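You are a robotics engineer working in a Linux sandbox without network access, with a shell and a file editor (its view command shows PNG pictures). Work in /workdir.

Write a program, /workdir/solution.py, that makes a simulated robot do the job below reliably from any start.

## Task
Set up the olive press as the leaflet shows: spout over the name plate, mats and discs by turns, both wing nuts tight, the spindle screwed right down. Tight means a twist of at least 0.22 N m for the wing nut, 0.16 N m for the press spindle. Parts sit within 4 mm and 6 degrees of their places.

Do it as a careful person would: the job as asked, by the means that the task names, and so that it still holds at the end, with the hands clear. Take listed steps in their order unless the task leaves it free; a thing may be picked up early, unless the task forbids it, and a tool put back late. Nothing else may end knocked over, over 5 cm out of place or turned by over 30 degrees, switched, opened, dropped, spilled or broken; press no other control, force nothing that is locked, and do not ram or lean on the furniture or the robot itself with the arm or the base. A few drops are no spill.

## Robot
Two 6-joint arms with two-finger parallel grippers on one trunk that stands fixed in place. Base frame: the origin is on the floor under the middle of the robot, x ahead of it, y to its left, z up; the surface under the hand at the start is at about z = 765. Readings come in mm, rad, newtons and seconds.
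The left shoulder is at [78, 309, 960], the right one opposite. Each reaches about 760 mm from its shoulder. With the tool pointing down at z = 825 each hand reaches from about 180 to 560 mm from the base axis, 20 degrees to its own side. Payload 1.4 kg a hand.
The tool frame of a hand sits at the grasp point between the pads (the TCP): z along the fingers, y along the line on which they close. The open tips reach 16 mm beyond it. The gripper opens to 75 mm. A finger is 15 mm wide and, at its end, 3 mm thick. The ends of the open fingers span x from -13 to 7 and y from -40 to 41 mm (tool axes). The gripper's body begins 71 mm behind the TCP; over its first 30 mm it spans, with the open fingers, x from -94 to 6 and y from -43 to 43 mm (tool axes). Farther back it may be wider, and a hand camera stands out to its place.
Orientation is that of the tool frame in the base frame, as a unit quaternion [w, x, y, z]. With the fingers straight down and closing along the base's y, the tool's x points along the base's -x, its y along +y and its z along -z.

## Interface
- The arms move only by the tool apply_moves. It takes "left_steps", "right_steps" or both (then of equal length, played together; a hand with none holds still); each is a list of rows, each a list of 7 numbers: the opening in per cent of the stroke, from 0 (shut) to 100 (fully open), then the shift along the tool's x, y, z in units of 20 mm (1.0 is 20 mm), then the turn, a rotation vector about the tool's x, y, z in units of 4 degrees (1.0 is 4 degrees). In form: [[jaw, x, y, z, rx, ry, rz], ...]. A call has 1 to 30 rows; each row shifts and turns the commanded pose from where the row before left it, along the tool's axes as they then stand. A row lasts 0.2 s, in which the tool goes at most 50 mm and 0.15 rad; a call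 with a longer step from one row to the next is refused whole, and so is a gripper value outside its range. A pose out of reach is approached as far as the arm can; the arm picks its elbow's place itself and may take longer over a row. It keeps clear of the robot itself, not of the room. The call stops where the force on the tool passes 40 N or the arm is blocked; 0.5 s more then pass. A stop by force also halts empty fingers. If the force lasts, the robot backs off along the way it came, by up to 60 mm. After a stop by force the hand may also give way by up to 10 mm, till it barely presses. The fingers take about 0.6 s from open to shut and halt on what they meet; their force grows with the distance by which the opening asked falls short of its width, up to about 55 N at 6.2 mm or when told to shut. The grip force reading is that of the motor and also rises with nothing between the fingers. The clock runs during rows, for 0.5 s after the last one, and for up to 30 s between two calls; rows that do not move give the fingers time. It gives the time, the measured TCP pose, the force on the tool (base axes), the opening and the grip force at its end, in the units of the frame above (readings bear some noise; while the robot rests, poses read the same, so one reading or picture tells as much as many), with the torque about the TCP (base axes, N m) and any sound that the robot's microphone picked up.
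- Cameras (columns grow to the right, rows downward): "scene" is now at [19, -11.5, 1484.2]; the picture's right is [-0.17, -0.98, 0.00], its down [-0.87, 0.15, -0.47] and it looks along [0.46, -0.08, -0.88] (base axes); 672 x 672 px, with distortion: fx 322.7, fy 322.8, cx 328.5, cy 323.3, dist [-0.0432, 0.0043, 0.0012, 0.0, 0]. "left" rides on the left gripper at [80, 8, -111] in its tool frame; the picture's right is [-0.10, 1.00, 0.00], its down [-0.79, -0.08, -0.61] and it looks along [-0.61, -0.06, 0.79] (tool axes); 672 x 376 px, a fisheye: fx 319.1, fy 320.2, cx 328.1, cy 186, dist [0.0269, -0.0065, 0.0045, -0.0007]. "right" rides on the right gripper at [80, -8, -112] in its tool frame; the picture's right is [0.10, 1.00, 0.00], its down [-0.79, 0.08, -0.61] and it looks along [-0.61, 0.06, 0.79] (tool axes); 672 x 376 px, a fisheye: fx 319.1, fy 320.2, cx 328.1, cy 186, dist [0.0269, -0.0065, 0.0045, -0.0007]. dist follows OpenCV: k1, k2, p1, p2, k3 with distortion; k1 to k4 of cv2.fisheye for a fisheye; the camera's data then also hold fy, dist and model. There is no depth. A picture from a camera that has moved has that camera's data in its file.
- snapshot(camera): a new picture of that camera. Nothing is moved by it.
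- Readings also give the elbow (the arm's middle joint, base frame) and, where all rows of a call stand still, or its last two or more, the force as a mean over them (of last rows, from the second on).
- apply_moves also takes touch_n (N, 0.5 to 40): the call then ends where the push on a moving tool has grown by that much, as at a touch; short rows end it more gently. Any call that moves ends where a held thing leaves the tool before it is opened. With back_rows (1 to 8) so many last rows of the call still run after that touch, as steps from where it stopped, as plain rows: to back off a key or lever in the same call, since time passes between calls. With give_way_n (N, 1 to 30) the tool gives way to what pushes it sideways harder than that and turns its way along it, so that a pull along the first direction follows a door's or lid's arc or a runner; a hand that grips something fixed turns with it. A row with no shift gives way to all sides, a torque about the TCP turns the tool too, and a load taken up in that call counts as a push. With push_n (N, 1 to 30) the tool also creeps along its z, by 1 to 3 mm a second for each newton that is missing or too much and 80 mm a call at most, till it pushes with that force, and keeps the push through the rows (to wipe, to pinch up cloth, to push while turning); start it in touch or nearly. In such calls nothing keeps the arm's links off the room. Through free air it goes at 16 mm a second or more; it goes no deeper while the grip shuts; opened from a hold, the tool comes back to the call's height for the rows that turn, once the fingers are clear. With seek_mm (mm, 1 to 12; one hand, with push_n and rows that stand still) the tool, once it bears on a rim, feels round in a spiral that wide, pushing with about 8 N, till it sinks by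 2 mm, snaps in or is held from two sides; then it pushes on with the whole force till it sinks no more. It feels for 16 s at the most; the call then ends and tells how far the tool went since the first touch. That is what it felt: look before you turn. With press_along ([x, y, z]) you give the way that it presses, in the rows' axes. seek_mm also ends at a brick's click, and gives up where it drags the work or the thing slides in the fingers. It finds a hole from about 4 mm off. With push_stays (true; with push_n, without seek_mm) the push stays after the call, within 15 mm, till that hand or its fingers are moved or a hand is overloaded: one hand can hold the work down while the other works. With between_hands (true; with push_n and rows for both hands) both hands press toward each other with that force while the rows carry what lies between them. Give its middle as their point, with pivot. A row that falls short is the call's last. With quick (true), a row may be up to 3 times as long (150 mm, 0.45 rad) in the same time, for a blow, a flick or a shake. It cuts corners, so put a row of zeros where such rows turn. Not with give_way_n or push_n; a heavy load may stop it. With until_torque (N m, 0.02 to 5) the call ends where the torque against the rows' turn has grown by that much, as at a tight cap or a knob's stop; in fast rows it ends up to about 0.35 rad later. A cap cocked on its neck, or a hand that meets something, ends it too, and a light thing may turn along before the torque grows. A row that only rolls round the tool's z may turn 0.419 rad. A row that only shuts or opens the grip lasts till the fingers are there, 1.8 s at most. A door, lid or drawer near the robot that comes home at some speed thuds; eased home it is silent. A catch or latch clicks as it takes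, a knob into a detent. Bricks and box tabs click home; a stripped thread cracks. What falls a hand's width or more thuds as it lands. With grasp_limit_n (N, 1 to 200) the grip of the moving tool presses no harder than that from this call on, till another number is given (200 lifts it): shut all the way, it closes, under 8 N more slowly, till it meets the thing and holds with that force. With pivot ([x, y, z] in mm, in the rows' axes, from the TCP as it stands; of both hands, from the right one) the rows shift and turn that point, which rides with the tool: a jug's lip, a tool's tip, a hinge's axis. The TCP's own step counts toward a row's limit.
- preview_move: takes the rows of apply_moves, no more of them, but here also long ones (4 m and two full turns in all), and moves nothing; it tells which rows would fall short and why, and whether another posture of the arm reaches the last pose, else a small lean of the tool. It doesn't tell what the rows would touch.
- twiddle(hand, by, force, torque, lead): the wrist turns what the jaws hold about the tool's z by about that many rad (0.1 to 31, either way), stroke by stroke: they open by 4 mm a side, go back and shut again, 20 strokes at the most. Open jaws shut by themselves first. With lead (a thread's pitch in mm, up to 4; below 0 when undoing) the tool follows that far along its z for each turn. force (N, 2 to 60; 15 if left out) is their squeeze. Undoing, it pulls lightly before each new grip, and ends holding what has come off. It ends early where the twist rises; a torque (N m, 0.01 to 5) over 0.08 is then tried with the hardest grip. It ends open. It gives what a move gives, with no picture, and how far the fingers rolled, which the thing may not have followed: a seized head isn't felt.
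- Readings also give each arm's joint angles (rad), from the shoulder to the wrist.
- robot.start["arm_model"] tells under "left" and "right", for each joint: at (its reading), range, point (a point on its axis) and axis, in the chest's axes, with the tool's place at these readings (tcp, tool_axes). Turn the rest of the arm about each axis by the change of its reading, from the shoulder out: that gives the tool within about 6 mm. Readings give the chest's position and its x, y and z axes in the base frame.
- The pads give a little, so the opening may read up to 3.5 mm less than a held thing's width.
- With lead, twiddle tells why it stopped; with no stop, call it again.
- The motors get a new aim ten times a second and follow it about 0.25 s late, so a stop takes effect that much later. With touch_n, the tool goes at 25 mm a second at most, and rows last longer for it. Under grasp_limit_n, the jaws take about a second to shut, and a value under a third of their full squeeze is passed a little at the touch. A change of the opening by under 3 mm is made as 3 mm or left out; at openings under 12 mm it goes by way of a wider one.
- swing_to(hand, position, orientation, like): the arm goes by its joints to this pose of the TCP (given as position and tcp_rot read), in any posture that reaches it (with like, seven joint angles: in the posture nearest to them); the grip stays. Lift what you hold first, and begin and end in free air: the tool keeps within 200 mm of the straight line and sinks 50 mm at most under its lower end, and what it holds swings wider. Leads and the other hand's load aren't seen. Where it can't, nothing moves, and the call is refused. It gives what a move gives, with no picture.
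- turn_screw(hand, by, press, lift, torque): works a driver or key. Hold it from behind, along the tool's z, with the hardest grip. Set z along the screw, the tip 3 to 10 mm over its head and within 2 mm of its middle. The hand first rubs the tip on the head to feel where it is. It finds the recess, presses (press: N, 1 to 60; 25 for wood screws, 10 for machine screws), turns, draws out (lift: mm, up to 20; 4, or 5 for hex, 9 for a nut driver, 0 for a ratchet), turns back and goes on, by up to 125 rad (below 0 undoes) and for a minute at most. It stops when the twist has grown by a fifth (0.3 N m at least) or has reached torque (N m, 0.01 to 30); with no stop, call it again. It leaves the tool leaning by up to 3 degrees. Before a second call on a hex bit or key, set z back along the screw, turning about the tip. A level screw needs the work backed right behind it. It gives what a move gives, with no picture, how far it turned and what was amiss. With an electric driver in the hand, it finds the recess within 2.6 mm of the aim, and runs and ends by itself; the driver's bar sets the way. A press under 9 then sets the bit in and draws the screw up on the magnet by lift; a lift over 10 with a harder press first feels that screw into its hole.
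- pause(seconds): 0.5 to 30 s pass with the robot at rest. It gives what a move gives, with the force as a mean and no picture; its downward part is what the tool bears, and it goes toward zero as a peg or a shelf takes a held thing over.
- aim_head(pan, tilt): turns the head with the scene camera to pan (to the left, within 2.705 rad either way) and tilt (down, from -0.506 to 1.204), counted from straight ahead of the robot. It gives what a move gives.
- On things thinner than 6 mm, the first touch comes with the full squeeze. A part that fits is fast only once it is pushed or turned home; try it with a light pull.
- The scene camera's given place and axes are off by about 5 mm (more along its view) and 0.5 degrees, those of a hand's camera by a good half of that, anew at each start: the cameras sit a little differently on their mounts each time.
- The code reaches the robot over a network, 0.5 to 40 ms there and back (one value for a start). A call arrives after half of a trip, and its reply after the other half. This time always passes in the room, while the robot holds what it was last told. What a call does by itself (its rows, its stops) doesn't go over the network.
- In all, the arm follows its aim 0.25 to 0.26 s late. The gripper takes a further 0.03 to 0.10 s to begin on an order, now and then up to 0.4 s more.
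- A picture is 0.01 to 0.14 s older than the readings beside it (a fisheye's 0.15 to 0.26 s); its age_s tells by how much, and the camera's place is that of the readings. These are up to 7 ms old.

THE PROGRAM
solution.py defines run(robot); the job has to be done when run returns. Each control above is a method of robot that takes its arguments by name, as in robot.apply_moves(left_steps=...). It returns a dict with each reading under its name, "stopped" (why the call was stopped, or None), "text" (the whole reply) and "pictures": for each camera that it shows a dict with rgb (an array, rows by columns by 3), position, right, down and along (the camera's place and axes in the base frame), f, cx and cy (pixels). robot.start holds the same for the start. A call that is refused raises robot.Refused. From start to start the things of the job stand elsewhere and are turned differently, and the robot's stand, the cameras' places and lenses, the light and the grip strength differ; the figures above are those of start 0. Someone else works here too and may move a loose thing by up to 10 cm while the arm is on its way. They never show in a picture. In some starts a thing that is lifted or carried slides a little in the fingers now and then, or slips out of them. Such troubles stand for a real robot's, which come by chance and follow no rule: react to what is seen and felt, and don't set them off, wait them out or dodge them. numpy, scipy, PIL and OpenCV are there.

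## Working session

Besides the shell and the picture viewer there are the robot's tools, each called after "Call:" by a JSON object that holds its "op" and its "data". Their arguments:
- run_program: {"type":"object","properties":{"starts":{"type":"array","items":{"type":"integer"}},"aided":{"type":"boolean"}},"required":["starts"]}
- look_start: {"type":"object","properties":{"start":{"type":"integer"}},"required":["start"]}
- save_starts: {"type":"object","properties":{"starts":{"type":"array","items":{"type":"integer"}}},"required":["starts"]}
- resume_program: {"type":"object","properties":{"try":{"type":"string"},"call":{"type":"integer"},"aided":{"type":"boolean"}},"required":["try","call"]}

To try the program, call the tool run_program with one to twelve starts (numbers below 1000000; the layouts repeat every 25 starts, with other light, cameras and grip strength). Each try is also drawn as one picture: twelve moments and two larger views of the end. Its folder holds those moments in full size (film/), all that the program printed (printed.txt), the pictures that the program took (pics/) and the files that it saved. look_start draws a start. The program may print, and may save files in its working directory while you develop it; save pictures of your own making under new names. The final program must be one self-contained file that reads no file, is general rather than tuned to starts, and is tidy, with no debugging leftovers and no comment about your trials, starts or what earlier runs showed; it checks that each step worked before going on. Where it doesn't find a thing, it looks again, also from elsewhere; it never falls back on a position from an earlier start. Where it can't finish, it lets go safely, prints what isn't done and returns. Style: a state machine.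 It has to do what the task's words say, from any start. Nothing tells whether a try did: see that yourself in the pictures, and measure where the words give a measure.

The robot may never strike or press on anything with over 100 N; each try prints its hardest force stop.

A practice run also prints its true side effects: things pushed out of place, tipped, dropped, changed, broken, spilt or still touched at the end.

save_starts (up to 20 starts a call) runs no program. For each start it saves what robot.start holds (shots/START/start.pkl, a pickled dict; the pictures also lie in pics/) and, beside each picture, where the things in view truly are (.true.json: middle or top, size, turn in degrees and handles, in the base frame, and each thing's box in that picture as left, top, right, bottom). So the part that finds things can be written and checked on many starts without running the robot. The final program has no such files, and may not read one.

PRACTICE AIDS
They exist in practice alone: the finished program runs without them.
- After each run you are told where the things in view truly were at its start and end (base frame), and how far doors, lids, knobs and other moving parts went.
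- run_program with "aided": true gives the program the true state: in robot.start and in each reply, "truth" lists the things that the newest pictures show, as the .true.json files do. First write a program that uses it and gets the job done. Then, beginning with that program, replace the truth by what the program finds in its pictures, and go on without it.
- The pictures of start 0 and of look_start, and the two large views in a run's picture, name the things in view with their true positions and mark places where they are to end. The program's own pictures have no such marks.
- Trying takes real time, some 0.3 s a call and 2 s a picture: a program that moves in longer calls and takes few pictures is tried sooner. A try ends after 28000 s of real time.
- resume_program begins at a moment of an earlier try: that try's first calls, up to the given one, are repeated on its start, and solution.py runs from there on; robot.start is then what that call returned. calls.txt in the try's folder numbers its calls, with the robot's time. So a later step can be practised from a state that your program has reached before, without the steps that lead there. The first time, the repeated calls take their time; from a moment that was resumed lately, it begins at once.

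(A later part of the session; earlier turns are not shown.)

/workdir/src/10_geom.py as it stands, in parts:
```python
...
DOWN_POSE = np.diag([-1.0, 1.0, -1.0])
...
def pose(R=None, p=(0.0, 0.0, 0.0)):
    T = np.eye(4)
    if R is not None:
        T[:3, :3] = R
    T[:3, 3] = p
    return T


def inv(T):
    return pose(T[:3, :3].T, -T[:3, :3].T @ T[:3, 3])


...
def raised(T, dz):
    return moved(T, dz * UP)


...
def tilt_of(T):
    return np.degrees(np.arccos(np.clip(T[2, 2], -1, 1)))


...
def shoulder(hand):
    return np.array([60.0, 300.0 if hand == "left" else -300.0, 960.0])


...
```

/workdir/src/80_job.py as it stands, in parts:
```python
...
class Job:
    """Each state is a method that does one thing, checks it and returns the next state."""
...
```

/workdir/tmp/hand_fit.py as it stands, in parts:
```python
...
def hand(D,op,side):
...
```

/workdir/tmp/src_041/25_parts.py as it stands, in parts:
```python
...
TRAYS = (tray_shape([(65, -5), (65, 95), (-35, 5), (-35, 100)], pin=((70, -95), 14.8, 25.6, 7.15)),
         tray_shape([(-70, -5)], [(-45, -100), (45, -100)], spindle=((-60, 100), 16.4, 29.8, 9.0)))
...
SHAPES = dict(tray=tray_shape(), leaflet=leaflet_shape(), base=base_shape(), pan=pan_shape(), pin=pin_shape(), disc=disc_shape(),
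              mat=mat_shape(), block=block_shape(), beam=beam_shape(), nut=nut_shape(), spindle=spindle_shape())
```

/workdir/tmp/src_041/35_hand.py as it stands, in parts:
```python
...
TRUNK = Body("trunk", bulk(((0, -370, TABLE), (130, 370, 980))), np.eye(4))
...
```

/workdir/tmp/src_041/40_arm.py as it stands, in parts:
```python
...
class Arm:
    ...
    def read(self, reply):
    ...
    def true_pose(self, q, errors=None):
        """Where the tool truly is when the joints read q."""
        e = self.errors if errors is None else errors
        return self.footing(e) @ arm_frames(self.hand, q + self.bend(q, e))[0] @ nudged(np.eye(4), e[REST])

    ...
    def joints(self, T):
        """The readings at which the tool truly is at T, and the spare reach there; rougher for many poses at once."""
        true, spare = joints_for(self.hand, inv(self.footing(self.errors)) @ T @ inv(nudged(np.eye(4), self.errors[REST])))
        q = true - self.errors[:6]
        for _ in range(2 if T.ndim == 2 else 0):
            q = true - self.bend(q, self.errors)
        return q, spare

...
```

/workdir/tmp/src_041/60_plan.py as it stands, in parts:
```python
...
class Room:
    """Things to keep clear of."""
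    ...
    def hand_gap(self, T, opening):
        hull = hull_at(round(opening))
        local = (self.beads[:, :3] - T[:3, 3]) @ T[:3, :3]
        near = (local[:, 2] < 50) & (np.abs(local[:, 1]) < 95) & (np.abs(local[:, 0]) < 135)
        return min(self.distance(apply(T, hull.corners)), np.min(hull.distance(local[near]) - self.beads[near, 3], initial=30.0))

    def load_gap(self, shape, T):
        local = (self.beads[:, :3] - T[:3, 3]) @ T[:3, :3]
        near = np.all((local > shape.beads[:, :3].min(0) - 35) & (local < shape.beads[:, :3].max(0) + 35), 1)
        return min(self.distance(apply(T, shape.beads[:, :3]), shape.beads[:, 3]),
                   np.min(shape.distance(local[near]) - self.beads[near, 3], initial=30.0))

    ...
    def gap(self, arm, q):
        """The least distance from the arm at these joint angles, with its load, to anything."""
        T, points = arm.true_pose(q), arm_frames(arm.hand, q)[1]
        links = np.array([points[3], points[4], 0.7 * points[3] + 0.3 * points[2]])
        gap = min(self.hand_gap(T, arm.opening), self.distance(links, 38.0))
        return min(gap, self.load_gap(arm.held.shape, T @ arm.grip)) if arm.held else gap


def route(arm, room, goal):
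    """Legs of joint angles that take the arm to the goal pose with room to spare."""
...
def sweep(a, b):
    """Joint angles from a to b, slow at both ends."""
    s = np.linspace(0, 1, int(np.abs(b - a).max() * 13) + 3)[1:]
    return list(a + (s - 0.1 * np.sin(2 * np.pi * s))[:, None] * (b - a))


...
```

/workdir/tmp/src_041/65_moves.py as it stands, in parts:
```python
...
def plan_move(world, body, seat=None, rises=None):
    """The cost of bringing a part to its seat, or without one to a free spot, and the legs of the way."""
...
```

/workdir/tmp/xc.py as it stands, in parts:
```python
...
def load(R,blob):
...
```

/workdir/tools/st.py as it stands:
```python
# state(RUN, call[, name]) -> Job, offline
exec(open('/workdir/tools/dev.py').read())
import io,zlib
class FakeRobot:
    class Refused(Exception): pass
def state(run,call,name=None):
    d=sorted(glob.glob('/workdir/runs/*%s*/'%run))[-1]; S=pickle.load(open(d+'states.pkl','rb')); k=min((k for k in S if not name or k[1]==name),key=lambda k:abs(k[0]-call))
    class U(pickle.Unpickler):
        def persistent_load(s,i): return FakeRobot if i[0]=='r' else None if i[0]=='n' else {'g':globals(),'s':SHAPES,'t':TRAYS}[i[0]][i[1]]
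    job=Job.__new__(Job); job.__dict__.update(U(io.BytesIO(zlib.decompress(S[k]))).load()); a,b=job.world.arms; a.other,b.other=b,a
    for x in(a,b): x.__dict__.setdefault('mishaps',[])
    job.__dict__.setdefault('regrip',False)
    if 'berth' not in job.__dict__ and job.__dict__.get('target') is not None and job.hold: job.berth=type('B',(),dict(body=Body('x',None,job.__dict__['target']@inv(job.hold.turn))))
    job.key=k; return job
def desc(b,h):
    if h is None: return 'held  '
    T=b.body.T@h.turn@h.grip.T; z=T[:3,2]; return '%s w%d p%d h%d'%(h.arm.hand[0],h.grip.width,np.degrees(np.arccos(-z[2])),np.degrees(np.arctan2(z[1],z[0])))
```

```bash
cd /workdir && cat src/50_world.py src/35_hand.py src/27_handling.py
```

```text
# ------------------------------------------------------------------ what is known of the room

def about(point, origin, cov):
    """The covariance of a pose at origin whose turns, as given in cov, are about another point."""
    L = np.eye(6)
    L[:3, 3:] = np.cross(np.eye(3), np.subtract(origin, point)).T
    return L @ cov @ L.T


def slippage(grip, size):
    """The covariance of a thing's slip between the pads."""
    return about((1, 0, 7), grip[:3, 3], np.diag(np.r_[1, 0.3, 1, np.radians([0.7, 2, 1.2])] ** 2) * size ** 2)


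class World:
    """One Kalman filter over the arms' errors and the poses of the things on the table."""

    def __init__(self, arms):
        self.arms, self.members, self.cov = list(arms), [], np.zeros((0, 0))
        for arm in arms:
            cov, H = np.diag(ERROR_SPREAD ** 2), arm.slope(np.eye(4))[:3]
            self.add(arm, cov - cov @ H.T @ np.linalg.solve(H @ cov @ H.T + 25 * np.eye(3), H @ cov))

    @property
    def bodies(self):
        return [m for m, _ in self.members if isinstance(m, Body)]

    def named(self, *names):
        return [b for b in self.bodies if b.name in names]

    def others(self, *bodies):
        return [b for b in self.bodies if b not in bodies]

    def rows(self, member):
        first = 0
        for m, size in self.members:
            if m is member:
                return np.arange(first, first + size)
            first += size
        return np.zeros(0, int)

    def add(self, member, cov):
        self.remove(member)
        self.members.append((member, len(cov)))
        self.cov = block_diag(self.cov, cov)

    def add_all(self, bodies, cov):
        self.members += [(body, 6) for body in bodies]
        self.cov = block_diag(self.cov, cov)

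    def remove(self, member):
        rows = self.rows(member)
        self.cov = np.delete(np.delete(self.cov, rows, 0), rows, 1)
        self.members = [entry for entry in self.members if entry[0] is not member]

    def loosen(self, member, cov):
        rows = self.rows(member)
        self.cov[np.ix_(rows, rows)] += cov

    def attach(self, body, arm, grip, cov):
        body.holder, body.local, arm.held = arm, grip, body
        self.add(body, cov)

    def detach(self, arm, cov):
        body, T = arm.held, arm.held.T
        body.holder, body.local, arm.held, arm.weight = None, T, None, 0.0
        self.add(body, cov)

    def forget_rest(self, arm):
        """Lets the posture's share of the arm's errors fade as the arm travels."""
        kept, arm.travel = np.exp(-0.02 - arm.travel / 1.0), 0.0
        rows = self.rows(arm)[REST]
        arm.errors[REST] *= kept
        self.cov[rows] *= kept
        self.cov[:, rows] *= kept
        self.cov[rows, rows] += (1 - kept ** 2) * ERROR_SPREAD[REST] ** 2

    def absorb(self, arm, view, bodies, widely=False):
        """Corrects the arm's errors and the poses by those of the bodies that the picture confirms."""
        view.T = arm.T @ arm.mount
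        outline = Outline(view, bodies, self.others(*bodies))
        bodies = [b for b, amount in zip(bodies, np.bincount(outline.owner, outline.weight, len(bodies))) if amount > 6]
        while bodies:
            H = np.zeros((6 + 6 * len(bodies), len(self.cov)))
            H[:6, self.rows(arm)] = arm.slope(arm.mount)
            for i, body in enumerate(bodies):
                H[6 * i + 6:6 * i + 12, self.rows(body)] = body.axes
                if body.holder:
                    H[6 * i + 6:6 * i + 12, self.rows(body.holder)] = body.holder.slope(body.local)
            before = H @ self.cov @ H.T + block_diag(spread(0.25, 0.25, 0.08, 0.08), *map(view.doubt, bodies))
            blur = max(np.sqrt(np.trace(before[3:6, 3:6])) * view.focal[0], 1.5 * np.sqrt(np.diag(before)[6:].max()))
            means, others = [m.T for m in (view, *bodies)], self.others(*bodies)
            outline, copies, reaches = Outline(view, bodies, others), [b.copy() for b in bodies], [4, 3, 2]
            if widely:
                copies[0].shift(snap(view, outline, bodies[0].p, np.linalg.inv(np.linalg.inv(before)[6:, 6:])))
            elif blur < 6:
                view.T = nudged(view.T, -snap(view, outline, view.T[:3, 3], before[:6, :6] + spread(1.5, 1.5, 0.3, 0.3)))
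            else:
                reaches = [r for r in (40, 24, 14, 8) if r < 4 * blur] + [5, 3, 2]
            share, amount, after = fit(view, copies, before, others, reaches, means)
            view.seen.update(zip(bodies, zip(share, amount)))
            if share.min() > CONFIRMED:
                change = np.concatenate([difference(m.T, T) for m, T in zip((view, *copies), means)])
                gain = np.linalg.solve(before, H @ self.cov).T
                self.cov -= gain @ (before - after) @ gain.T
                self.cov = (self.cov + self.cov.T) / 2
                for member, _ in self.members:
                    member.shift(gain[self.rows(member)] @ change)
            view.T = arm.T @ arm.mount
            bodies = [b for b, s in zip(bodies, share) if share.min() <= CONFIRMED < s]

    def look(self, arm, doubtful=(), twist=0):
        """Takes a picture and learns from it. Doubtful bodies are sought widely; the first may be twisted by so many degrees."""
        self.forget_rest(arm)
        view = arm.view()
        for corners in hull_at(round(arm.other.opening)).pieces:
            view.cover(apply(arm.other.T, corners))
        pitch = self.rows(arm)[3]
        if self.cov[pitch, pitch] > np.radians(1.0) ** 2:
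            self.absorb(arm, view, self.named("tray", "base"))
        self.absorb(arm, view, self.others(*doubtful))
        if twist and retwist([view], doubtful[0], twist, self.others(doubtful[0])):
            turn = np.r_[0, 0, 0, np.radians(3) * doubtful[0].local[:3, 2]]
            self.loosen(doubtful[0], np.outer(turn, turn))
        for body in doubtful:
            self.allow_leap(view, body)
            self.absorb(arm, view, [body], widely=True)
        return view

    def allow_leap(self, view, body):
        """Gives up a body's known pose if the picture speaks clearly for one well off it, as after a slip or a push."""
        leap = slippage(body.local, 3.5) if body.holder else spread(1, 1.5, 5, 4) if body.name == "pin" else spread(3.5, 2, 3.5, 7)
        others, wide = self.others(body), body.axes @ leap @ body.axes.T
        share, amount, _ = fit_one(view, body.copy(), wide / 25, others, (4, 3, 2))
        if amount > 15:
            far = body.copy(nudged(body.T, snap(view, Outline(view, [body], others), body.p, wide)))
            far_share, far_amount, _ = fit_one(view, far, wide, others, (4, 3, 2))
            gain = (far_share - CONFIRMED) * far_amount - (share - CONFIRMED) * amount
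            if gain > 4.5 and far_share > max(share + 0.08, CONFIRMED + 0.05):
                self.loosen(body, leap)


# ------------------------------------------------------------------ the gripper

STROKE = 75.0
FINGER = (((7, -6), (0, 3), 13.5), ((7, -34), (0, 8.5), -16.0), ((7.5, -65), (2, 23.5), -54.0), ((7, -70), (3, 24), -72.0))


def finger_corners(opening):
    """The corners of the convex pieces of both fingers, in the tool's frame."""
    pieces = []
    for side in (1, -1):
        cuts = [[(x, side * (opening / 2 + y), z) for x in xs for y in ys] for xs, ys, z in FINGER]
        pieces += [np.array(a + b) for a, b in zip(cuts, cuts[1:])]
    return pieces


def block_corners(xs, ys, zs):
    return np.array([(x, y, z) for x in xs for y in ys for z in zs], float)


class Hull:
    """The whole hand at one opening, as convex pieces."""

    def __init__(self, opening):
        ring = [(29 * np.cos(a) - 44, 29 * np.sin(a)) for a in np.arange(8) * np.pi / 4]
        pieces = finger_corners(opening) + [
            block_corners((6, -94), (-43, 43), (-63, -90)), block_corners((72, 106), (-22, 22), (-104, -140)),
            block_corners((-20, 80), (-12, 12), (-110, -128)), np.array([(x, y, z) for x, y in ring for z in (-86, -196)])]
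        for side in (1, -1):
            pieces.append(np.array([(x, side * (opening / 2 + y), z) for x, z, ys in (
                (-47, -32, (2, 5)), (-47, -72, (2, 23)), (-94, -57, (2, 16)), (-94, -72, (2, 16))) for y in ys]))
        self.pieces, self.corners = pieces, np.unique(np.vstack(pieces), axis=0)
        planes = [np.unique(ConvexHull(p).equations.round(4), axis=0) for p in pieces]
        self.planes, self.firsts = np.vstack(planes), np.cumsum([0] + [len(p) for p in planes[:-1]])

    def distance(self, pts):
        return np.maximum.reduceat(self.planes[:, :3] @ pts.T + self.planes[:, 3:], self.firsts).min(0)


hull_at = functools.lru_cache(None)(Hull)


def bulk(*boxes):
    """A part of the robot, with the margin that the robot keeps from itself."""
    s = Shape(20.0)
    for lo, hi in boxes:
        s.box(np.subtract(lo, 25), np.add(hi, 25))
        s.box_edges(np.subtract(lo, 25), np.add(hi, 25))
    return s


HAND_BULK = bulk(((-34, -47, -30), (8, 47, 14)), ((-94, -62, -90), (8, 62, -30)), ((-75, -32, -240), (106, 32, -90)))
FOREARM_BULK = bulk(((-45, -45, -40), (45, 45, FORE + 40)))
TRUNK = Body("trunk", bulk(((0, -370, TABLE), (130, 370, 980))), np.eye(4))


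def finger_edges():
    s = Shape()
    g = STROKE / 2
    for side in (1, -1):
        s.spacing = 3.0
        s.line((6.76, side * (g + 2.8), 10), (6.27, side * (g + 8.13), -16), (0, side, 0), hint=DARK, **PAINTED)
        s.line((6.27, side * (g + 8.84), -16), (7.49, side * (g + 23.17), -54), (0, side, 0), hint=DARK, **PAINTED)
        s.line((-9.71, side * g, 10), (-46.78, side * (g + 2.08), -32), (-1, 0, 1), hint=DARK, **PAINTED)
        s.spacing = 0.6
        s.line((5.76, side * (g - 0.3), 13.32), (6.76, side * (g + 1), 13.32), UP, hint=DARK, crease=6.0, **PAINTED)
    return s


def camera_mount(picture, tool):
    """The hand camera's true pose on the tool, from a picture of the open fingers."""
    view = View(picture)
    view.T = inv(tool) @ view.T
    cov = block_diag(spread(2.5, 2.5, 0.25, 0.25), FIXED)
    fit(view, [Body("fingers", finger_edges(), np.eye(4))], cov, reaches=(20, 12, 12, 6, 4, 3, 2, 2))
    return view.T


# ------------------------------------------------------------------ how each part lies and is held

Grip = collections.namedtuple("Grip", "T width cost firmness", defaults=(0.0, 0.0))
Rest = collections.namedtuple("Rest", "T evidence period step steady", defaults=(1, 1, True))
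Part = collections.namedtuple("Part", "weight squeeze tint turns rests grips twist reluctance", defaults=(0, 0.0))
Thread = collections.namedtuple("Thread", "lead length torque grips")
Step = collections.namedtuple("Step", "name y z onto mouth drop", defaults=(0.0,))

ROUND, TWOFOLD = headings(0, 360, 10), headings(0, 360, 180)
SHALLOW = ((PAD, 0.0), ((1.0, 0.0, 9.5), 2.0), ((4.0, 0.0, 10.5), 4.0))
# Colours beside the felt's, as logarithms of red over green and green over blue, and how far each may be off.
STEEL, WOOD, STRAW, BRASS = (-0.01, -0.05, 0.13, 0.17), (0.22, 0.27, 0.15, 0.22), (0.15, 0.25, 0.13, 0.17), (0.26, 0.7, 0.18, 0.32)


def tipped(about_x, about_y, middle):
    """The turn of a part about a point of its axis, in degrees."""
    return raised(pose(rot(np.radians([about_x, about_y, 0]))) @ pose(p=-middle * UP), middle)


def lying(about_x, about_y, middle, height):
    return raised(tipped(about_x, about_y, middle), height - middle)


def round_grips(width, heights, ways=(0,)):
    return [Grip(grasp((0, 0, z), heading, pitch), width, 0.5 * abs(z - heights[0]) + 0.05 * pitch)
            for z in heights for heading in ways for pitch in range(0, 51, 5)]


def pin_grips():
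    return [Grip(grasp((0, 0, 52), 0, pitch, pad=pad), 12, cost + 0.04 * pitch)
            for pitch in range(20, 101, 5) for pad, cost in SHALLOW]


def block_grips():
    return round_grips(55.5, (14,)) + [Grip(grasp((0, 0, 12), 0, pitch), 55.5, 3) for pitch in range(60, 360, 10)]


def beam_grips():
    return [Grip(tipped(0, face, 10) @ grasp((0, y, z), 90, pitch), width, cost + (y / 45) ** 2 + 0.02 * abs(pitch - 20))
            for face, z, width, cost in ((0, 12, 32, 0), (0, 16, 32, 3), (90, 14, 20, 2), (180, 12, 32, 0), (270, 14, 20, 2))
            for y in range(-80, 81, 20) for pitch in range(-30, 81, 10)]


def nut_grips(pitches, ends_cost):
    return [Grip(grasp((0, 0, z), heading, pitch), width, cost + 0.05 * abs(pitch), firmness) for pitch in pitches
            for z, heading, width, cost, firmness in ((12, 22.5, 19.5, 0, 0.7), (12, -22.5, 19.5, 0, 1), (16.5, 90, 41, ends_cost, 0))]


def fallen_nut_grips():
    return [Grip(grasp((0, 0, 15), 90, pitch, pad=pad), 41, 8 + cost) for pitch in range(60, 301, 10) for pad, cost in SHALLOW]


def handle_grips(leans):
    hub = [Grip(grasp((0, 0, 52), heading, pitch), 24, 0.1 * abs(heading) + 0.04 * abs(pitch), 1)
           for heading in (0, 15, -15) for pitch in range(-10, 56, 5)]
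    clear_of_hub = ((24, -20), (24, -10), (24, 0), (24, 10), (26, 20), (28, 30), (-28, 10), (-26, 20), (-24, 30), (-24, 40), (-24, 50))
    return hub + [Grip(grasp((x, 0, HANDLE_Z), 0, pitch, lean, (-1, 0, 8.5)), 12, 2 + 0.02 * abs(pitch) + 0.02 * abs(lean))
                  for x, pitch in clear_of_hub for lean in leans]


def shaft_grips():
    return [Grip(grasp((0, 0, z), 90 + aside, pitch, pad=(0, 0, 8)), 15, 2 + 0.03 * abs(abs(pitch) - 90) + 0.03 * abs(aside))
            for pitch, z in ((80, 15), (90, 17.5), (100, 21), (110, 24), (120, 25), (-70, 27), (-80, 29), (-90, 31), (-100, 29))
            for aside in range(-30, 31, 15)]


UPRIGHT = np.eye(4)
PARTS = dict(
    pan=Part(1.8, 40, STEEL, UPRIGHT[None], [Rest(UPRIGHT, 22, 360, 30)], round_grips(58, (17, 18.5), range(0, 360, 15)), 180, 3.0),
    mat=Part(0.25, 25, STRAW, ROUND, [Rest(UPRIGHT, 10)], round_grips(59, (9.5, 11, 12.5))),
    spindle=Part(1.2, 45, STEEL, TWOFOLD, [Rest(UPRIGHT, 10, 180, 10, False), Rest(lying(91, 0, 50, 12.3), 10, 360, 10)],
                 handle_grips(range(-135, 136, 15)) + shaft_grips(), 20, 2.5),
    nut=Part(0.3, 25, BRASS, TWOFOLD, [Rest(UPRIGHT, 4, 180, 15), Rest(lying(95, 0, 6, 9.5), 6, 360, 15)],
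             nut_grips(range(-10, 51, 5), 8) + fallen_nut_grips(), 0, 0.7),
    block=Part(0.6, 30, WOOD, ROUND, [Rest(UPRIGHT, 7), Rest(tipped(0, 180, 13), 8), Rest(lying(0, 90, 13, 27.5), 14, 360, 15)],
               block_grips()),
    beam=Part(1.0, 50, WOOD, TWOFOLD,
              [Rest(UPRIGHT, 16, 180, 5), Rest(lying(0, 90, 10, 16), 16, 360, 5), Rest(tipped(0, 180, 10), 16, 180, 5)], beam_grips()),
    disc=Part(1.0, 30, STEEL, ROUND, [Rest(UPRIGHT, 7)], round_grips(59, (5, 7, 8, 9, 10, 11))),
    pin=Part(0.5, 50, STEEL, np.vstack([ROUND, ROUND @ tipped(180, 0, PIN_LENGTH / 2)]),
             [Rest(UPRIGHT, 12, steady=False), Rest(lying(0, 90, PIN_LENGTH / 2, 6), 20, 180, 10)], pin_grips()))
THREADS = dict(nut=Thread(1.5, 9.0, 0.48, nut_grips(range(20, 56, 5), 0)), spindle=Thread(4.6, 25.0, 0.42, handle_grips(range(-60, 61, 15))))

# The leaflet's order: each part's seat over the base, the thing that it goes onto, the height of that one's mouth,
# and how far over its seat the part is let go.
STEPS = (Step("pan", 0, 32.4, "base", 38), Step("pin", 0, 35.9, "pan", PAN_PLATFORM),
         Step("mat", 0, 46.4, "pin", PIN_LENGTH, 2), Step("disc", 0, 59.4, "pin", PIN_LENGTH, 6),
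         Step("mat", 0, 64.4, "pin", PIN_LENGTH, 2), Step("disc", 0, 77.4, "pin", PIN_LENGTH, 6),
         Step("mat", 0, 82.4, "pin", PIN_LENGTH, 2), Step("block", 0, 95.4, "pin", PIN_LENGTH),
         Step("beam", 0, POST_SHOULDER, "base", POST_TOP), Step("nut", POST_Y, 161, "base", POST_TOP),
         Step("nut", -POST_Y, 161, "base", POST_TOP), Step("spindle", 0, 146.5, "beam", 20))
```

```bash
cd /workdir && grep -n "" runs/042_start101/log.txt | sed -n '/^[0-9]*:5[5-9][0-9] /,/^[0-9]*:6[4-9][0-9] /p' | cut -c1-190 | head -70
cat > tmp/r5.py <<'E'
exec(open('/workdir/tools/st.py').read())
job=state('042_start101',620,'carry'); print(job.key, job.regrip, job.troubles)
arm=job.part.holder
for b in job.world.bodies: print(b.name, b.p, round(tilt_of(b.T)), bool(b.holder))
legs=plan_move(job.world,job.part)[1]; job.berth,job.hold=legs[0][1]
goal=raised(job.target,job.berth.rises[1])@inv(arm.grip); print(goal, desc(job.berth,job.hold))
o=arm.other; T=pose(DOWN_POSE, shoulder(o.hand)*[1,1.55,1]+[195,0,30]); o.q=o.goal=o.joints(T)[0]
room=job.room(arm); out,over,back=route(arm,room,goal); print(len(out),len(back))
for q in [out[0]]+out[1:]+sweep(out[-1],over)+back:
    T=arm.true_pose(q); print(T[:3,3], np.degrees(q).round(), '%.1f hand %.1f load %.1f'%(room.gap(arm,q),room.hand_gap(T,arm.opening),room.load_gap(arm.held.shape,T@arm.grip)))
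E
python tmp/r5.py
```

```text
(620, 'carry') True 2
base [514.16 -56.35 765.  ] 0 False
tray [427.49 198.31 764.96] 0 False
tray [ 434.32 -304.63  764.93] 0 False
leaflet [641.85 -75.93 765.14] 0 False
pan [514.36 -56.84 797.17] 0 False
mat [512.62 -56.11 811.54] 0 False
disc [513.99 -57.27 823.96] 0 False
mat [515.23 -56.3  828.65] 1 False
disc [513.94 -56.78 841.96] 1 False
mat [514.83 -57.18 846.44] 1 False
block [513.92 -55.08 859.23] 1 False
beam [512.99 -57.9  896.39] 0 False
nut [513.54  18.14 924.94] 1 False
nut [ 514.99 -131.67  924.6 ] 1 False
spindle [513.   -60.33 922.19] 1 True
pin [514.33 -56.83 800.71] 0 False
[[  0.11  -0.29   0.95 310.69]
 [ -0.98  -0.16   0.06 -40.11]
 [  0.13  -0.94  -0.3  841.83]
 [  0.     0.     0.     1.  ]] r w24 p72 h3
1 0
[512.06 -60.14 992.42] [20. 47. 40. 72. 28. 29.] 7.7 hand 30.0 load 7.7
[513.35 -56.76 986.66] [21. 47. 41. 70. 27. 29.] 1.9 hand 30.0 load 1.9
[514.6  -53.09 980.47] [22. 47. 42. 69. 26. 30.] -4.2 hand 30.0 load -4.2
[515.84 -48.87 973.4 ] [23. 46. 44. 67. 24. 31.] -11.1 hand 29.4 load -11.1
[517.05 -43.87 965.1 ] [24. 46. 46. 64. 22. 31.] -12.6 hand 23.7 load -12.6
[518.08 -37.93 955.34] [25. 46. 49. 61. 20. 32.] -11.1 hand 17.4 load -11.1
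[518.72 -30.99 944.04] [26. 46. 52. 58. 17. 33.] -10.6 hand 9.9 load -10.6
[518.61 -23.1  931.29] [28. 45. 55. 54. 14. 35.] -10.0 hand -1.0 load -10.0
[517.34 -14.44 917.37] [30. 45. 59. 49. 10. 36.] -11.2 hand -9.0 load -11.2
[514.44  -5.33 902.72] [33. 45. 64. 44.  6. 38.] -6.1 hand -6.1 load -4.5
[509.47   3.75 887.92] [35. 44. 69. 38.  2. 39.] -7.5 hand -7.5 load -2.4
[502.09  12.25 873.61] [38. 44. 74. 32. -3. 41.] -10.1 hand -10.1 load -9.0
[492.13  19.54 860.42] [41. 43. 80. 26. -9. 43.] -8.6 hand -4.7 load -8.6
[479.63  25.04 848.93] [ 44.  43.  86.  19. -14.  46.] -3.2 hand 5.3 load -3.2
[464.91  28.27 839.54] [ 47.  42.  92.  12. -19.  48.] -3.2 hand 14.3 load -3.2
[448.52  28.99 832.47] [ 50.  41.  97.   6. -25.  50.] -5.4 hand 13.4 load -5.4
[431.15  27.18 827.74] [ 53.  41. 103.  -1. -30.  52.] -5.4 hand 21.3 load -5.4
[413.58  23.08 825.15] [ 56.  40. 109.  -7. -35.  54.] -3.4 hand 30.0 load -3.4
[396.52  17.16 824.39] [ 58.  40. 114. -13. -40.  56.] 4.8 hand 30.0 load 4.8
[380.59  10.   825.04] [ 61.  40. 118. -18. -44.  57.] 19.1 hand 30.0 load 19.1
[366.23   2.22 826.67] [ 63.  39. 122. -23. -47.  59.] -2.5 hand 20.1 load 28.2
[353.68  -5.61 828.86] [ 65.  39. 126. -27. -51.  60.] -15.2 hand 4.9 load 30.0
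[343.   -13.05 831.29] [ 66.  39. 129. -30. -53.  61.] -25.7 hand -7.7 load 30.0
[334.1  -19.8  833.71] [ 67.  38. 131. -33. -56.  62.] -34.3 hand -18.0 load 30.0
[326.76 -25.76 835.97] [ 68.  38. 133. -35. -58.  63.] -38.7 hand -26.3 load 30.0
[320.66 -30.98 838.05] [ 69.  38. 135. -37. -59.  63.] -40.0 hand -33.0 load 30.0
[315.45 -35.67 839.97] [ 70.  38. 136. -39. -61.  64.] -42.5 hand -38.7 load 30.0
[310.69 -40.11 841.83] [ 71.  38. 138. -41. -62.  64.] -47.5 hand -43.9 load 30.0
```

```bash
cd /workdir && cat > tmp/r6.py <<'E'
exec(open('/workdir/tools/st.py').read())
import collections
for d in sorted(glob.glob('/workdir/runs/041_*/')+glob.glob('/workdir/runs/035_*/')):
    run=d.split('/')[-2]; S=pickle.load(open(d+'states.pkl','rb'))
    tr=(99,0); neg=[]
    for k in S:
        if k[1] not in('carry','fit','set_down','screw','choose','inspect'): continue
        class U(pickle.Unpickler):
            def persistent_load(s,i): return FakeRobot if i[0]=='r' else None if i[0]=='n' else {'g':globals(),'s':SHAPES,'t':TRAYS}[i[0]][i[1]]
        job=Job.__new__(Job); job.__dict__.update(U(io.BytesIO(zlib.decompress(S[k]))).load()); a,b=job.world.arms; a.other,b.other=b,a
        for arm in (a,b):
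            g=Room([TRUNK]).gap(arm,arm.goal); h=Room([TRUNK]).hand_gap(arm.aim,arm.opening)
            if g<tr[0]: tr=(round(g,1),round(h,1),k)
            g=job.room(arm).gap(arm,arm.goal)
            if g<0: neg.append((k,arm.hand[0],round(g,1)))
    print(run,tr,neg)
E
python tmp/r6.py | cut -c1-400
```

```text
035_start125 (np.float64(30.0), np.float64(30.0), (21, 'choose')) []
035_start129 (np.float64(22.0), np.float64(27.4), (976, 'carry')) []
035_start131 (np.float64(24.0), np.float64(29.4), (256, 'carry')) []
035_start135 (np.float64(20.5), np.float64(20.5), (36, 'carry')) []
035_start137 (np.float64(-1.3), np.float64(-1.3), (317, 'carry')) [((317, 'carry'), 'r', np.float64(-1.3))]
035_start138 (np.float64(30.0), np.float64(30.0), (23, 'choose')) []
035_start144 (np.float64(11.1), np.float64(11.1), (35, 'carry')) []
035_start145 (np.float64(23.0), np.float64(29.7), (983, 'carry')) []
035_start146 (np.float64(20.5), np.float64(20.5), (162, 'choose')) []
035_start149 (np.float64(14.1), np.float64(14.1), (36, 'carry')) []
041_start150 (np.float64(5.6), np.float64(5.6), (53, 'set_down')) []
041_start151 (np.float64(8.3), np.float64(8.3), (163, 'choose')) []
041_start152 (np.float64(25.1), np.float64(29.6), (280, 'carry')) []
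041_start153 (np.float64(24.6), np.float64(30.0), (289, 'carry')) []
041_start155 (np.float64(-1.7), np.float64(-1.7), (330, 'carry')) [((330, 'carry'), 'r', np.float64(-1.7))]
041_start157 (np.float64(30.0), np.float64(30.0), (16, 'choose')) []
041_start158 (np.float64(29.3), np.float64(29.3), (36, 'carry')) []
041_start161 (np.float64(15.3), np.float64(15.3), (64, 'carry')) []
041_start162 (np.float64(-36.1), np.float64(-27.8), (317, 'choose')) [((317, 'choose'), 'l', np.float64(-36.1)), ((328, 'carry'), 'l', np.float64(-32.2))]
041_start166 (np.float64(12.3), np.float64(14.9), (361, 'carry')) []
```

```bash
cd /workdir && cat src/30_view.py src/32_search.py; grep -n "def level" -A6 src/10_geom.py
```

```text
# ------------------------------------------------------------------ pictures

OPPONENT = np.array([[0.35, 0.45, 0.2], [1.1, -1.1, 0.0], [0.45, 0.45, -0.9]], np.float32)
CONFIRMED = 0.33


class View:
    """One picture with its lens and the camera's pose."""

    def __init__(self, picture):
        self.rgb = np.asarray(picture["rgb"], np.float32)
        self.colour = cv2.GaussianBlur(self.rgb, (0, 0), 0.6) @ OPPONENT.T
        self.focal = np.array([picture["f"], picture.get("fy", picture["f"])], float)
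        self.centre = np.array([picture["cx"], picture["cy"]], float)
        self.dist = np.r_[picture.get("dist", []), np.zeros(5)]
        self.fisheye = picture.get("model") == "fisheye"
        axes = np.column_stack([picture["right"], picture["down"], picture["along"]])
        self.T = pose(rot(rotvec(axes)), picture["position"])
        self.seen, self.felt = {}, None
        rows, columns = np.indices(self.rgb.shape[:2])
        self.free = (np.hypot(columns - self.centre[0], rows - self.centre[1]) < 1.09 * self.focal[0]).astype(np.uint8)
        self.free[:2] = self.free[-2:] = self.free[:, :2] = self.free[:, -2:] = 0

    def cover(self, corners):
        """Leaves out the part of the picture that a convex thing hides."""
        if np.all(apply(inv(self.T), corners)[:, 2] < 0):
            return
        outline = cv2.convexHull(self.project(corners).round().astype(np.int32))
        cv2.fillConvexPoly(self.free, outline, 0)
        cv2.polylines(self.free, [outline], True, 0, 6)

    def pixels(self, c):
        """Pixels of points given in the camera's frame."""
        k = self.dist
        if self.fisheye:
            r = np.hypot(c[..., 0], c[..., 1]) + 1e-9
            a = np.minimum(np.arctan2(r, c[..., 2]), 1.6)
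            s = a * a
            xy = c[..., :2] * (a * (1 + s * (k[0] + s * (k[1] + s * (k[2] + s * k[3])))) / r)[..., None]
        else:
            xy = np.clip(c[..., :2] / np.maximum(c[..., 2:], 1e-3), -3, 3)
            x, y, s = xy[..., 0], xy[..., 1], np.sum(xy * xy, -1)
            skew = np.stack([2 * k[2] * x * y + k[3] * (s + 2 * x * x), k[2] * (s + 2 * y * y) + 2 * k[3] * x * y], -1)
            xy = xy * (1 + s * (k[0] + s * (k[1] + s * k[4])))[..., None] + skew
        return xy * self.focal + self.centre

    def project(self, pts):
        return self.pixels((pts - self.T[:3, 3]) @ self.T[:3, :3])

    def shows(self, uv):
        return sample(self.free, uv, cv2.INTER_NEAREST) > 0

    def unhidden(self, pts, bodies):
        eye, clear = self.T[:3, 3], np.ones(len(pts), bool)
        sight = unit(pts - eye)
        for body in bodies:
            back = inv(body.T)
            to_middle = apply(body.T, body.shape.sphere[0]) - eye
            near = clear & (to_middle @ to_middle - (sight @ to_middle) ** 2 < body.shape.sphere[1] ** 2)
            if near.any():
                clear[near] = ~body.shape.hides(apply(back, eye), apply(back, pts[near]), -0.35)
        return clear

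    def doubt(self, body):
        """The covariance of the body's pose as one picture gives it at best; its distance is the least sure."""
        depth = np.r_[0.2 * (body.p - self.T[:3, 3]) / body.shape.sphere[1], 0, 0, 0]
        return spread(0.2, 0.2, 0.12, 0.12) + np.outer(depth, depth)

    def confirms(self, body, least=CONFIRMED):
        return self.seen.get(body, (0, 0))[0] > least

    def refutes(self, body, least):
        share, amount = self.seen.get(body, (0, 0))
        return share < 0.22 and amount > least

    def tints(self, body, others=()):
        """The logarithms of red over green and green over blue at points of the body."""
        uv = self.project(body.core[self.unhidden(body.core, others)])
        return -np.diff(np.log(sample(self.rgb, uv[self.shows(uv)]) + 12), axis=1)


def sample(image, uv, how=cv2.INTER_LINEAR):
    flat = np.asarray(uv, np.float32).reshape(-1, 2)
    padded = np.zeros((len(flat) // 1024 + 1, 1024, 2), np.float32)
    padded.reshape(-1, 2)[:len(flat)] = flat
    values = cv2.remap(image, padded, None, how, borderMode=cv2.BORDER_CONSTANT)
    return values.reshape(-1, *image.shape[2:])[:len(flat)].reshape(*np.shape(uv)[:-1], *image.shape[2:])


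class Outline:
    """The edge points of some bodies that a view should show."""

    def __init__(self, view, bodies, others=(), whole=False):
        eye = view.T[:3, 3]
        rows = []
        for i, body in enumerate(bodies):
            r = body.shape.seen_from(apply(inv(body.T), eye))
            R = body.T[:3, :3].T
            rows.append(np.c_[r[:, :3] @ R + body.p, r[:, 3:6] @ R, r[:, 6:9] @ R, r[:, 9:], np.full(len(r), i)])
        rows = np.vstack(rows)
        rows = rows[whole | view.shows(view.project(rows[:, :3]))]
        rows = rows[view.unhidden(rows[:, :3], [*bodies, *others])]
        self.points, self.hint = rows[:, :3], rows[:, 9:12]
        self.owner = rows[:, -1].astype(int)
        self.faintness = np.array([[body.shape.faintness] for body in bodies])[self.owner]
        self.uv = view.project(self.points)
        run = (view.project(self.points + 0.1 * rows[:, 3:6]) - self.uv) * 10
        self.run = unit(run)
        self.normal = self.run[:, ::-1] * [1, -1]
        outward = np.sum((view.project(self.points + 0.3 * rows[:, 6:9]) - self.uv) * self.normal, 1)
        self.normal[outward < 0] *= -1
        self.weight = rows[:, 12] * np.minimum(np.linalg.norm(run, axis=1) / 5.0, 1.0)
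        self.slope = np.stack([np.sum((view.project(self.points + 0.05 * e) - self.uv) * self.normal, 1) * 20
                               for e in np.eye(3)], 1)

    def motion(self, centre):
        """How each point moves across its edge, in pixels, for a shift and a turn about the centre."""
        return np.c_[self.slope, np.cross(self.points - centre, self.slope)]

    def steps(self, view, reach):
        """The strength of the colour step across each edge point, at each pixel out to reach."""
        across = np.arange(-reach - 1, reach + 2)[None, :, None, None] * self.normal[:, None, None]
        uv = self.uv[:, None, None] + across + np.array([-2.0, -0.7, 0.7, 2.0])[:, None] * self.run[:, None, None]
        colour = sample(view.colour, uv).mean(2)
        step = (colour[:, 2:] - colour[:, :-2]) * (170.0 / (colour[:, 1:-1, :1] + 50.0))
        unsure = 1 - np.linalg.norm(self.hint, axis=1, keepdims=True)
        strength = np.maximum(1.3 * np.sum(step * unit(self.hint)[:, None], 2), unsure * np.linalg.norm(step, axis=2))
        free = view.shows(uv[:, :, 1])
        return strength * self.faintness, free[:, 2:] & free[:, :-2]

    def search(self, view, reach, keep=4):
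        """Offsets and credibility of the best few picture edges near each point."""
        s, free = self.steps(view, reach + 1)
        mid, before, after = s[:, 1:-1], s[:, :-2], s[:, 2:]
        peak = np.where((mid > before) & (mid >= after) & free[:, :-2] & free[:, 2:], mid, 0.0)
        offset = np.arange(-reach, reach + 1) + np.clip(0.5 * (after - before) / (2 * mid - before - after + 1e-6), -1, 1)
        best = np.argsort(-peak, 1)[:, :keep]
        peak = np.take_along_axis(peak, best, 1)
        credit = peak ** 2 / (peak ** 2 + 14.0 ** 2) * np.sqrt(peak / (peak[:, :1] + 1e-6))
        return np.take_along_axis(offset, best, 1), credit


def snap(view, o, centre, cov):
    """Of many shifts and turns about a centre, drawn from a covariance, the one that best lays an outline on the picture."""
    root = np.linalg.cholesky(cov)
    J = o.motion(centre) @ root
    reach = int(min(3.5 * np.linalg.norm(J, axis=1).max(), 40)) + 3
    s, free = o.steps(view, reach)
    ridges = free * (s >= np.roll(s, 1, 1)) * (s >= np.roll(s, -1, 1)) * s ** 2 / (s ** 2 + 24.0 ** 2)
    random, best = np.random.default_rng(0), np.zeros((40, 6))
    for scale, blur in ((1.2, 2.0), (0.4, 1.5), (0.15, 1.2), (0.06, 0.9)):
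        credit = np.minimum(cv2.GaussianBlur(ridges, (9, 1), blur) * blur * 2.5, 1) * o.weight[:, None]
        draws = np.vstack([best, np.tile(best, (100, 1)) + scale * random.normal(size=(4000, 6))])
        cells = np.clip(np.float32(draws) @ np.float32(J.T) + (reach + 0.5), 0, 2 * reach).astype(np.int32)
        cells += np.arange(len(J), dtype=np.int32) * (2 * reach + 1)
        best = draws[np.argsort(0.2 * np.sum(draws ** 2, 1) - np.float32(credit).take(cells).sum(1))[:40]]
    return root @ best[0]


def fit(view, bodies, cov, others=(), reaches=(10, 4, 2), means=None):
    """Moves the camera and the bodies, within their joint covariance, onto the picture's edges.

    Gives each body's share of edge found, the weight of its edge in view, and the new covariance.
    """
    movers = [view, *bodies]
    means = means or [m.T for m in movers]
    prior = np.linalg.inv(cov)
    for reach in reaches:
        o = Outline(view, bodies, others)
        offsets, credit = o.search(view, reach)
        J = np.zeros((len(o.uv), len(cov)))
        J[:, :6] = -o.motion(view.T[:3, 3])
        for i, body in enumerate(bodies):
            J[o.owner == i, 6 * i + 6:6 * i + 12] = o.motion(body.p)[o.owner == i]
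        gone = np.concatenate([difference(m.T, T) for m, T in zip(movers, means)])
        x = np.zeros(len(cov))
        for width in np.geomspace(max(reach / 2.0, 0.9), max(reach / 6.0, 0.7), 8):
            miss = offsets - (J @ x)[:, None]
            match = credit * np.exp(-0.5 * (miss / width) ** 2)
            match *= (o.weight / (match.sum(1) + 0.25) / (1.5 * width) ** 2)[:, None]
            H = (J.T * match.sum(1)) @ J + prior
            x = np.linalg.solve(H, J.T @ np.sum(match * offsets, 1) - prior @ gone)
        for i, m in enumerate(movers):
            m.T = nudged(m.T, x[6 * i:6 * i + 6])
    found = np.max(credit * np.exp(-0.5 * (offsets - (J @ x)[:, None]) ** 2), 1, initial=0.0)
    amount = np.bincount(o.owner, o.weight, len(bodies))
    return np.bincount(o.owner, o.weight * found, len(bodies)) / (amount + 1.0), amount, np.linalg.inv(H)


def fit_one(view, body, cov, others=(), reaches=(10, 4, 2)):
    """Fits one body with the camera held still."""
    share, amount, cov = fit(view, [body], block_diag(FIXED, cov), others, reaches)
    return share[0], amount[0], cov[6:, 6:]


# ------------------------------------------------------------------ searching a picture

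HINTS = np.array([ANY, GREEN, RED, YELLOW, LIGHT], float)
DIRECTIONS, CELLS = 16, 56


class EdgeMaps:
    """For each colour hint and direction, how well each pixel's neighbourhood shows such an edge."""

    def __init__(self, view):
        self.view = view
        gain = 170.0 / (view.colour[..., :1] + 50.0)
        gx, gy = (cv2.Sobel(view.colour, -1, *axis, scale=0.25) * gain for axis in ((1, 0), (0, 1)))
        whole = np.sum(gx * gx + gy * gy, 2) + 1e-3
        self.maps = np.zeros((len(HINTS), DIRECTIONS, *whole.shape), np.uint8)
        disc = cv2.getStructuringElement(cv2.MORPH_ELLIPSE, (5, 5))
        for k in range(DIRECTIONS):
            step = gx * np.float32(np.cos(2 * np.pi * k / DIRECTIONS)) + gy * np.float32(np.sin(2 * np.pi * k / DIRECTIONS))
            power = np.sum(step * step, 2)
            square = (power / whole) ** 3
            for i, hint in enumerate(HINTS):
                s = (1.3 * np.maximum(step @ hint.astype(np.float32), 0)) ** 2 if hint.any() else power
                near = cv2.dilate((square * 250 * s / (s + 22.0 ** 2)).astype(np.uint8), disc)
                self.maps[i, k] = (cv2.blur(near, (3, 3)) + 1) * view.free

    def best_shift(self, body, span):
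        """The score and the pose of the body's best match within a square about its place."""
        o = Outline(self.view, [body], whole=True)
        total = np.cumsum(o.weight)
        chosen = np.searchsorted(total, (np.arange(48) + 0.5) / 48 * total[-1])
        hint = np.argmax(o.hint[chosen] @ HINTS.T, 1)
        way = np.round(np.arctan2(*o.normal[chosen].T[::-1]) * DIRECTIONS / (2 * np.pi)).astype(int) % DIRECTIONS
        knots, cells = np.linspace(-0.5, 0.5, 4), np.linspace(-0.5, 0.5, CELLS)
        blend = (np.vander(cells, 4) @ np.linalg.inv(np.vander(knots))).astype(np.float32)
        shifts = span * np.stack(np.meshgrid(knots, knots, [0.0], indexing="ij"), -1)[:, :, 0]
        uv = self.view.project(o.points[chosen, None, None] + shifts).astype(np.float32) + 0.5
        height, width = self.view.free.shape
        u, v = (np.clip(blend @ uv[..., i] @ blend.T, 0, n - 1).astype(np.int32) for i, n in enumerate((width, height)))
        hits = self.maps.take(v * width + u + ((hint * DIRECTIONS + way) * height * width).astype(np.int32)[:, None, None])
        score = hits.sum(0, np.int32) / (250.0 * (0.7 * np.maximum(np.count_nonzero(hits, 0), 24) + 0.3 * 48))
        i, j = np.unravel_index(score.argmax(), score.shape)
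        return score[i, j], pose(p=(span * cells[i], span * cells[j], 0)) @ body.T

    def candidates(self, body, stances, centres, span, most, plausible=lambda body: True):
        """The best few poses of a body in any of these stances near any of these places."""
        found = [self.best_shift(body.copy(pose(p=centre) @ stance), span) for centre in centres for stance in stances]
        kept = []
        for score, T in sorted(found, key=lambda f: -f[0])[:60]:
            crowd = sum(np.linalg.norm(T[:3, 3] - other[:3, 3]) < 25 for other in kept)
            if score > 0.3 and len(kept) < most and crowd < 2 and plausible(body.copy(T)):
                kept.append(T)
        return kept


def tiles(lo, hi, span):
    xs, ys = ((a + b) / 2 + span * (np.arange(n) - (n - 1) / 2) for a, b in zip(lo, hi) for n in [int((b - a) / span) + 1])
    return [np.array([x, y, TABLE]) for x in xs for y in ys]


def evidence_for(views, body, others):
    fits = [fit_one(view, body.copy(), spread(1, 1, 1, 2), others, (5, 2)) for view in views
            if np.linalg.norm(body.p - view.T[:3, 3]) < 520]
    return sum((share - 0.27) * amount for share, amount, _ in fits)


def likeliest(views, choices, others):
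    """That one of several poses or shapes of a thing for which the pictures hold the most evidence."""
    return max(choices, key=lambda body: evidence_for(views, body, others))


def retwist(views, body, degrees, others):
    """Turns a part about its axis, by up to so many degrees, if the pictures speak clearly for that; gives the angle.

    The evidence for a small mark, such as the spout, is added up from call to call.
    """
    angles, marked = np.arange(-degrees, degrees, 4), body.name in MARKS
    marks = [Body(body.name, MARKS.get(body.name, body.shape), body.T @ turned(a)) for a in np.radians(angles)]
    evidence = np.array([evidence_for(views, mark, others + [body] * marked) for mark in marks])
    doubt = PARTS[body.name].reluctance * np.minimum(np.sqrt(np.abs(angles) / 30), 1)
    best = angles[np.argmax(evidence + body.votes - doubt)]
    if marked:
        body.votes = np.roll(0.8 * body.votes + maximum_filter1d(evidence, 9, mode="wrap"), -best // 4)
    body.T = body.T @ turned(np.radians(best))
    return best
80:def level(T):
81-    return turned(yaw_of(T), T[:3, 3])
82-
83-
84-def headings(first, last, step, rest=np.eye(4)):
85-    return np.array([turned(np.radians(a)) @ rest for a in np.arange(first, last, step)])
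86-
```

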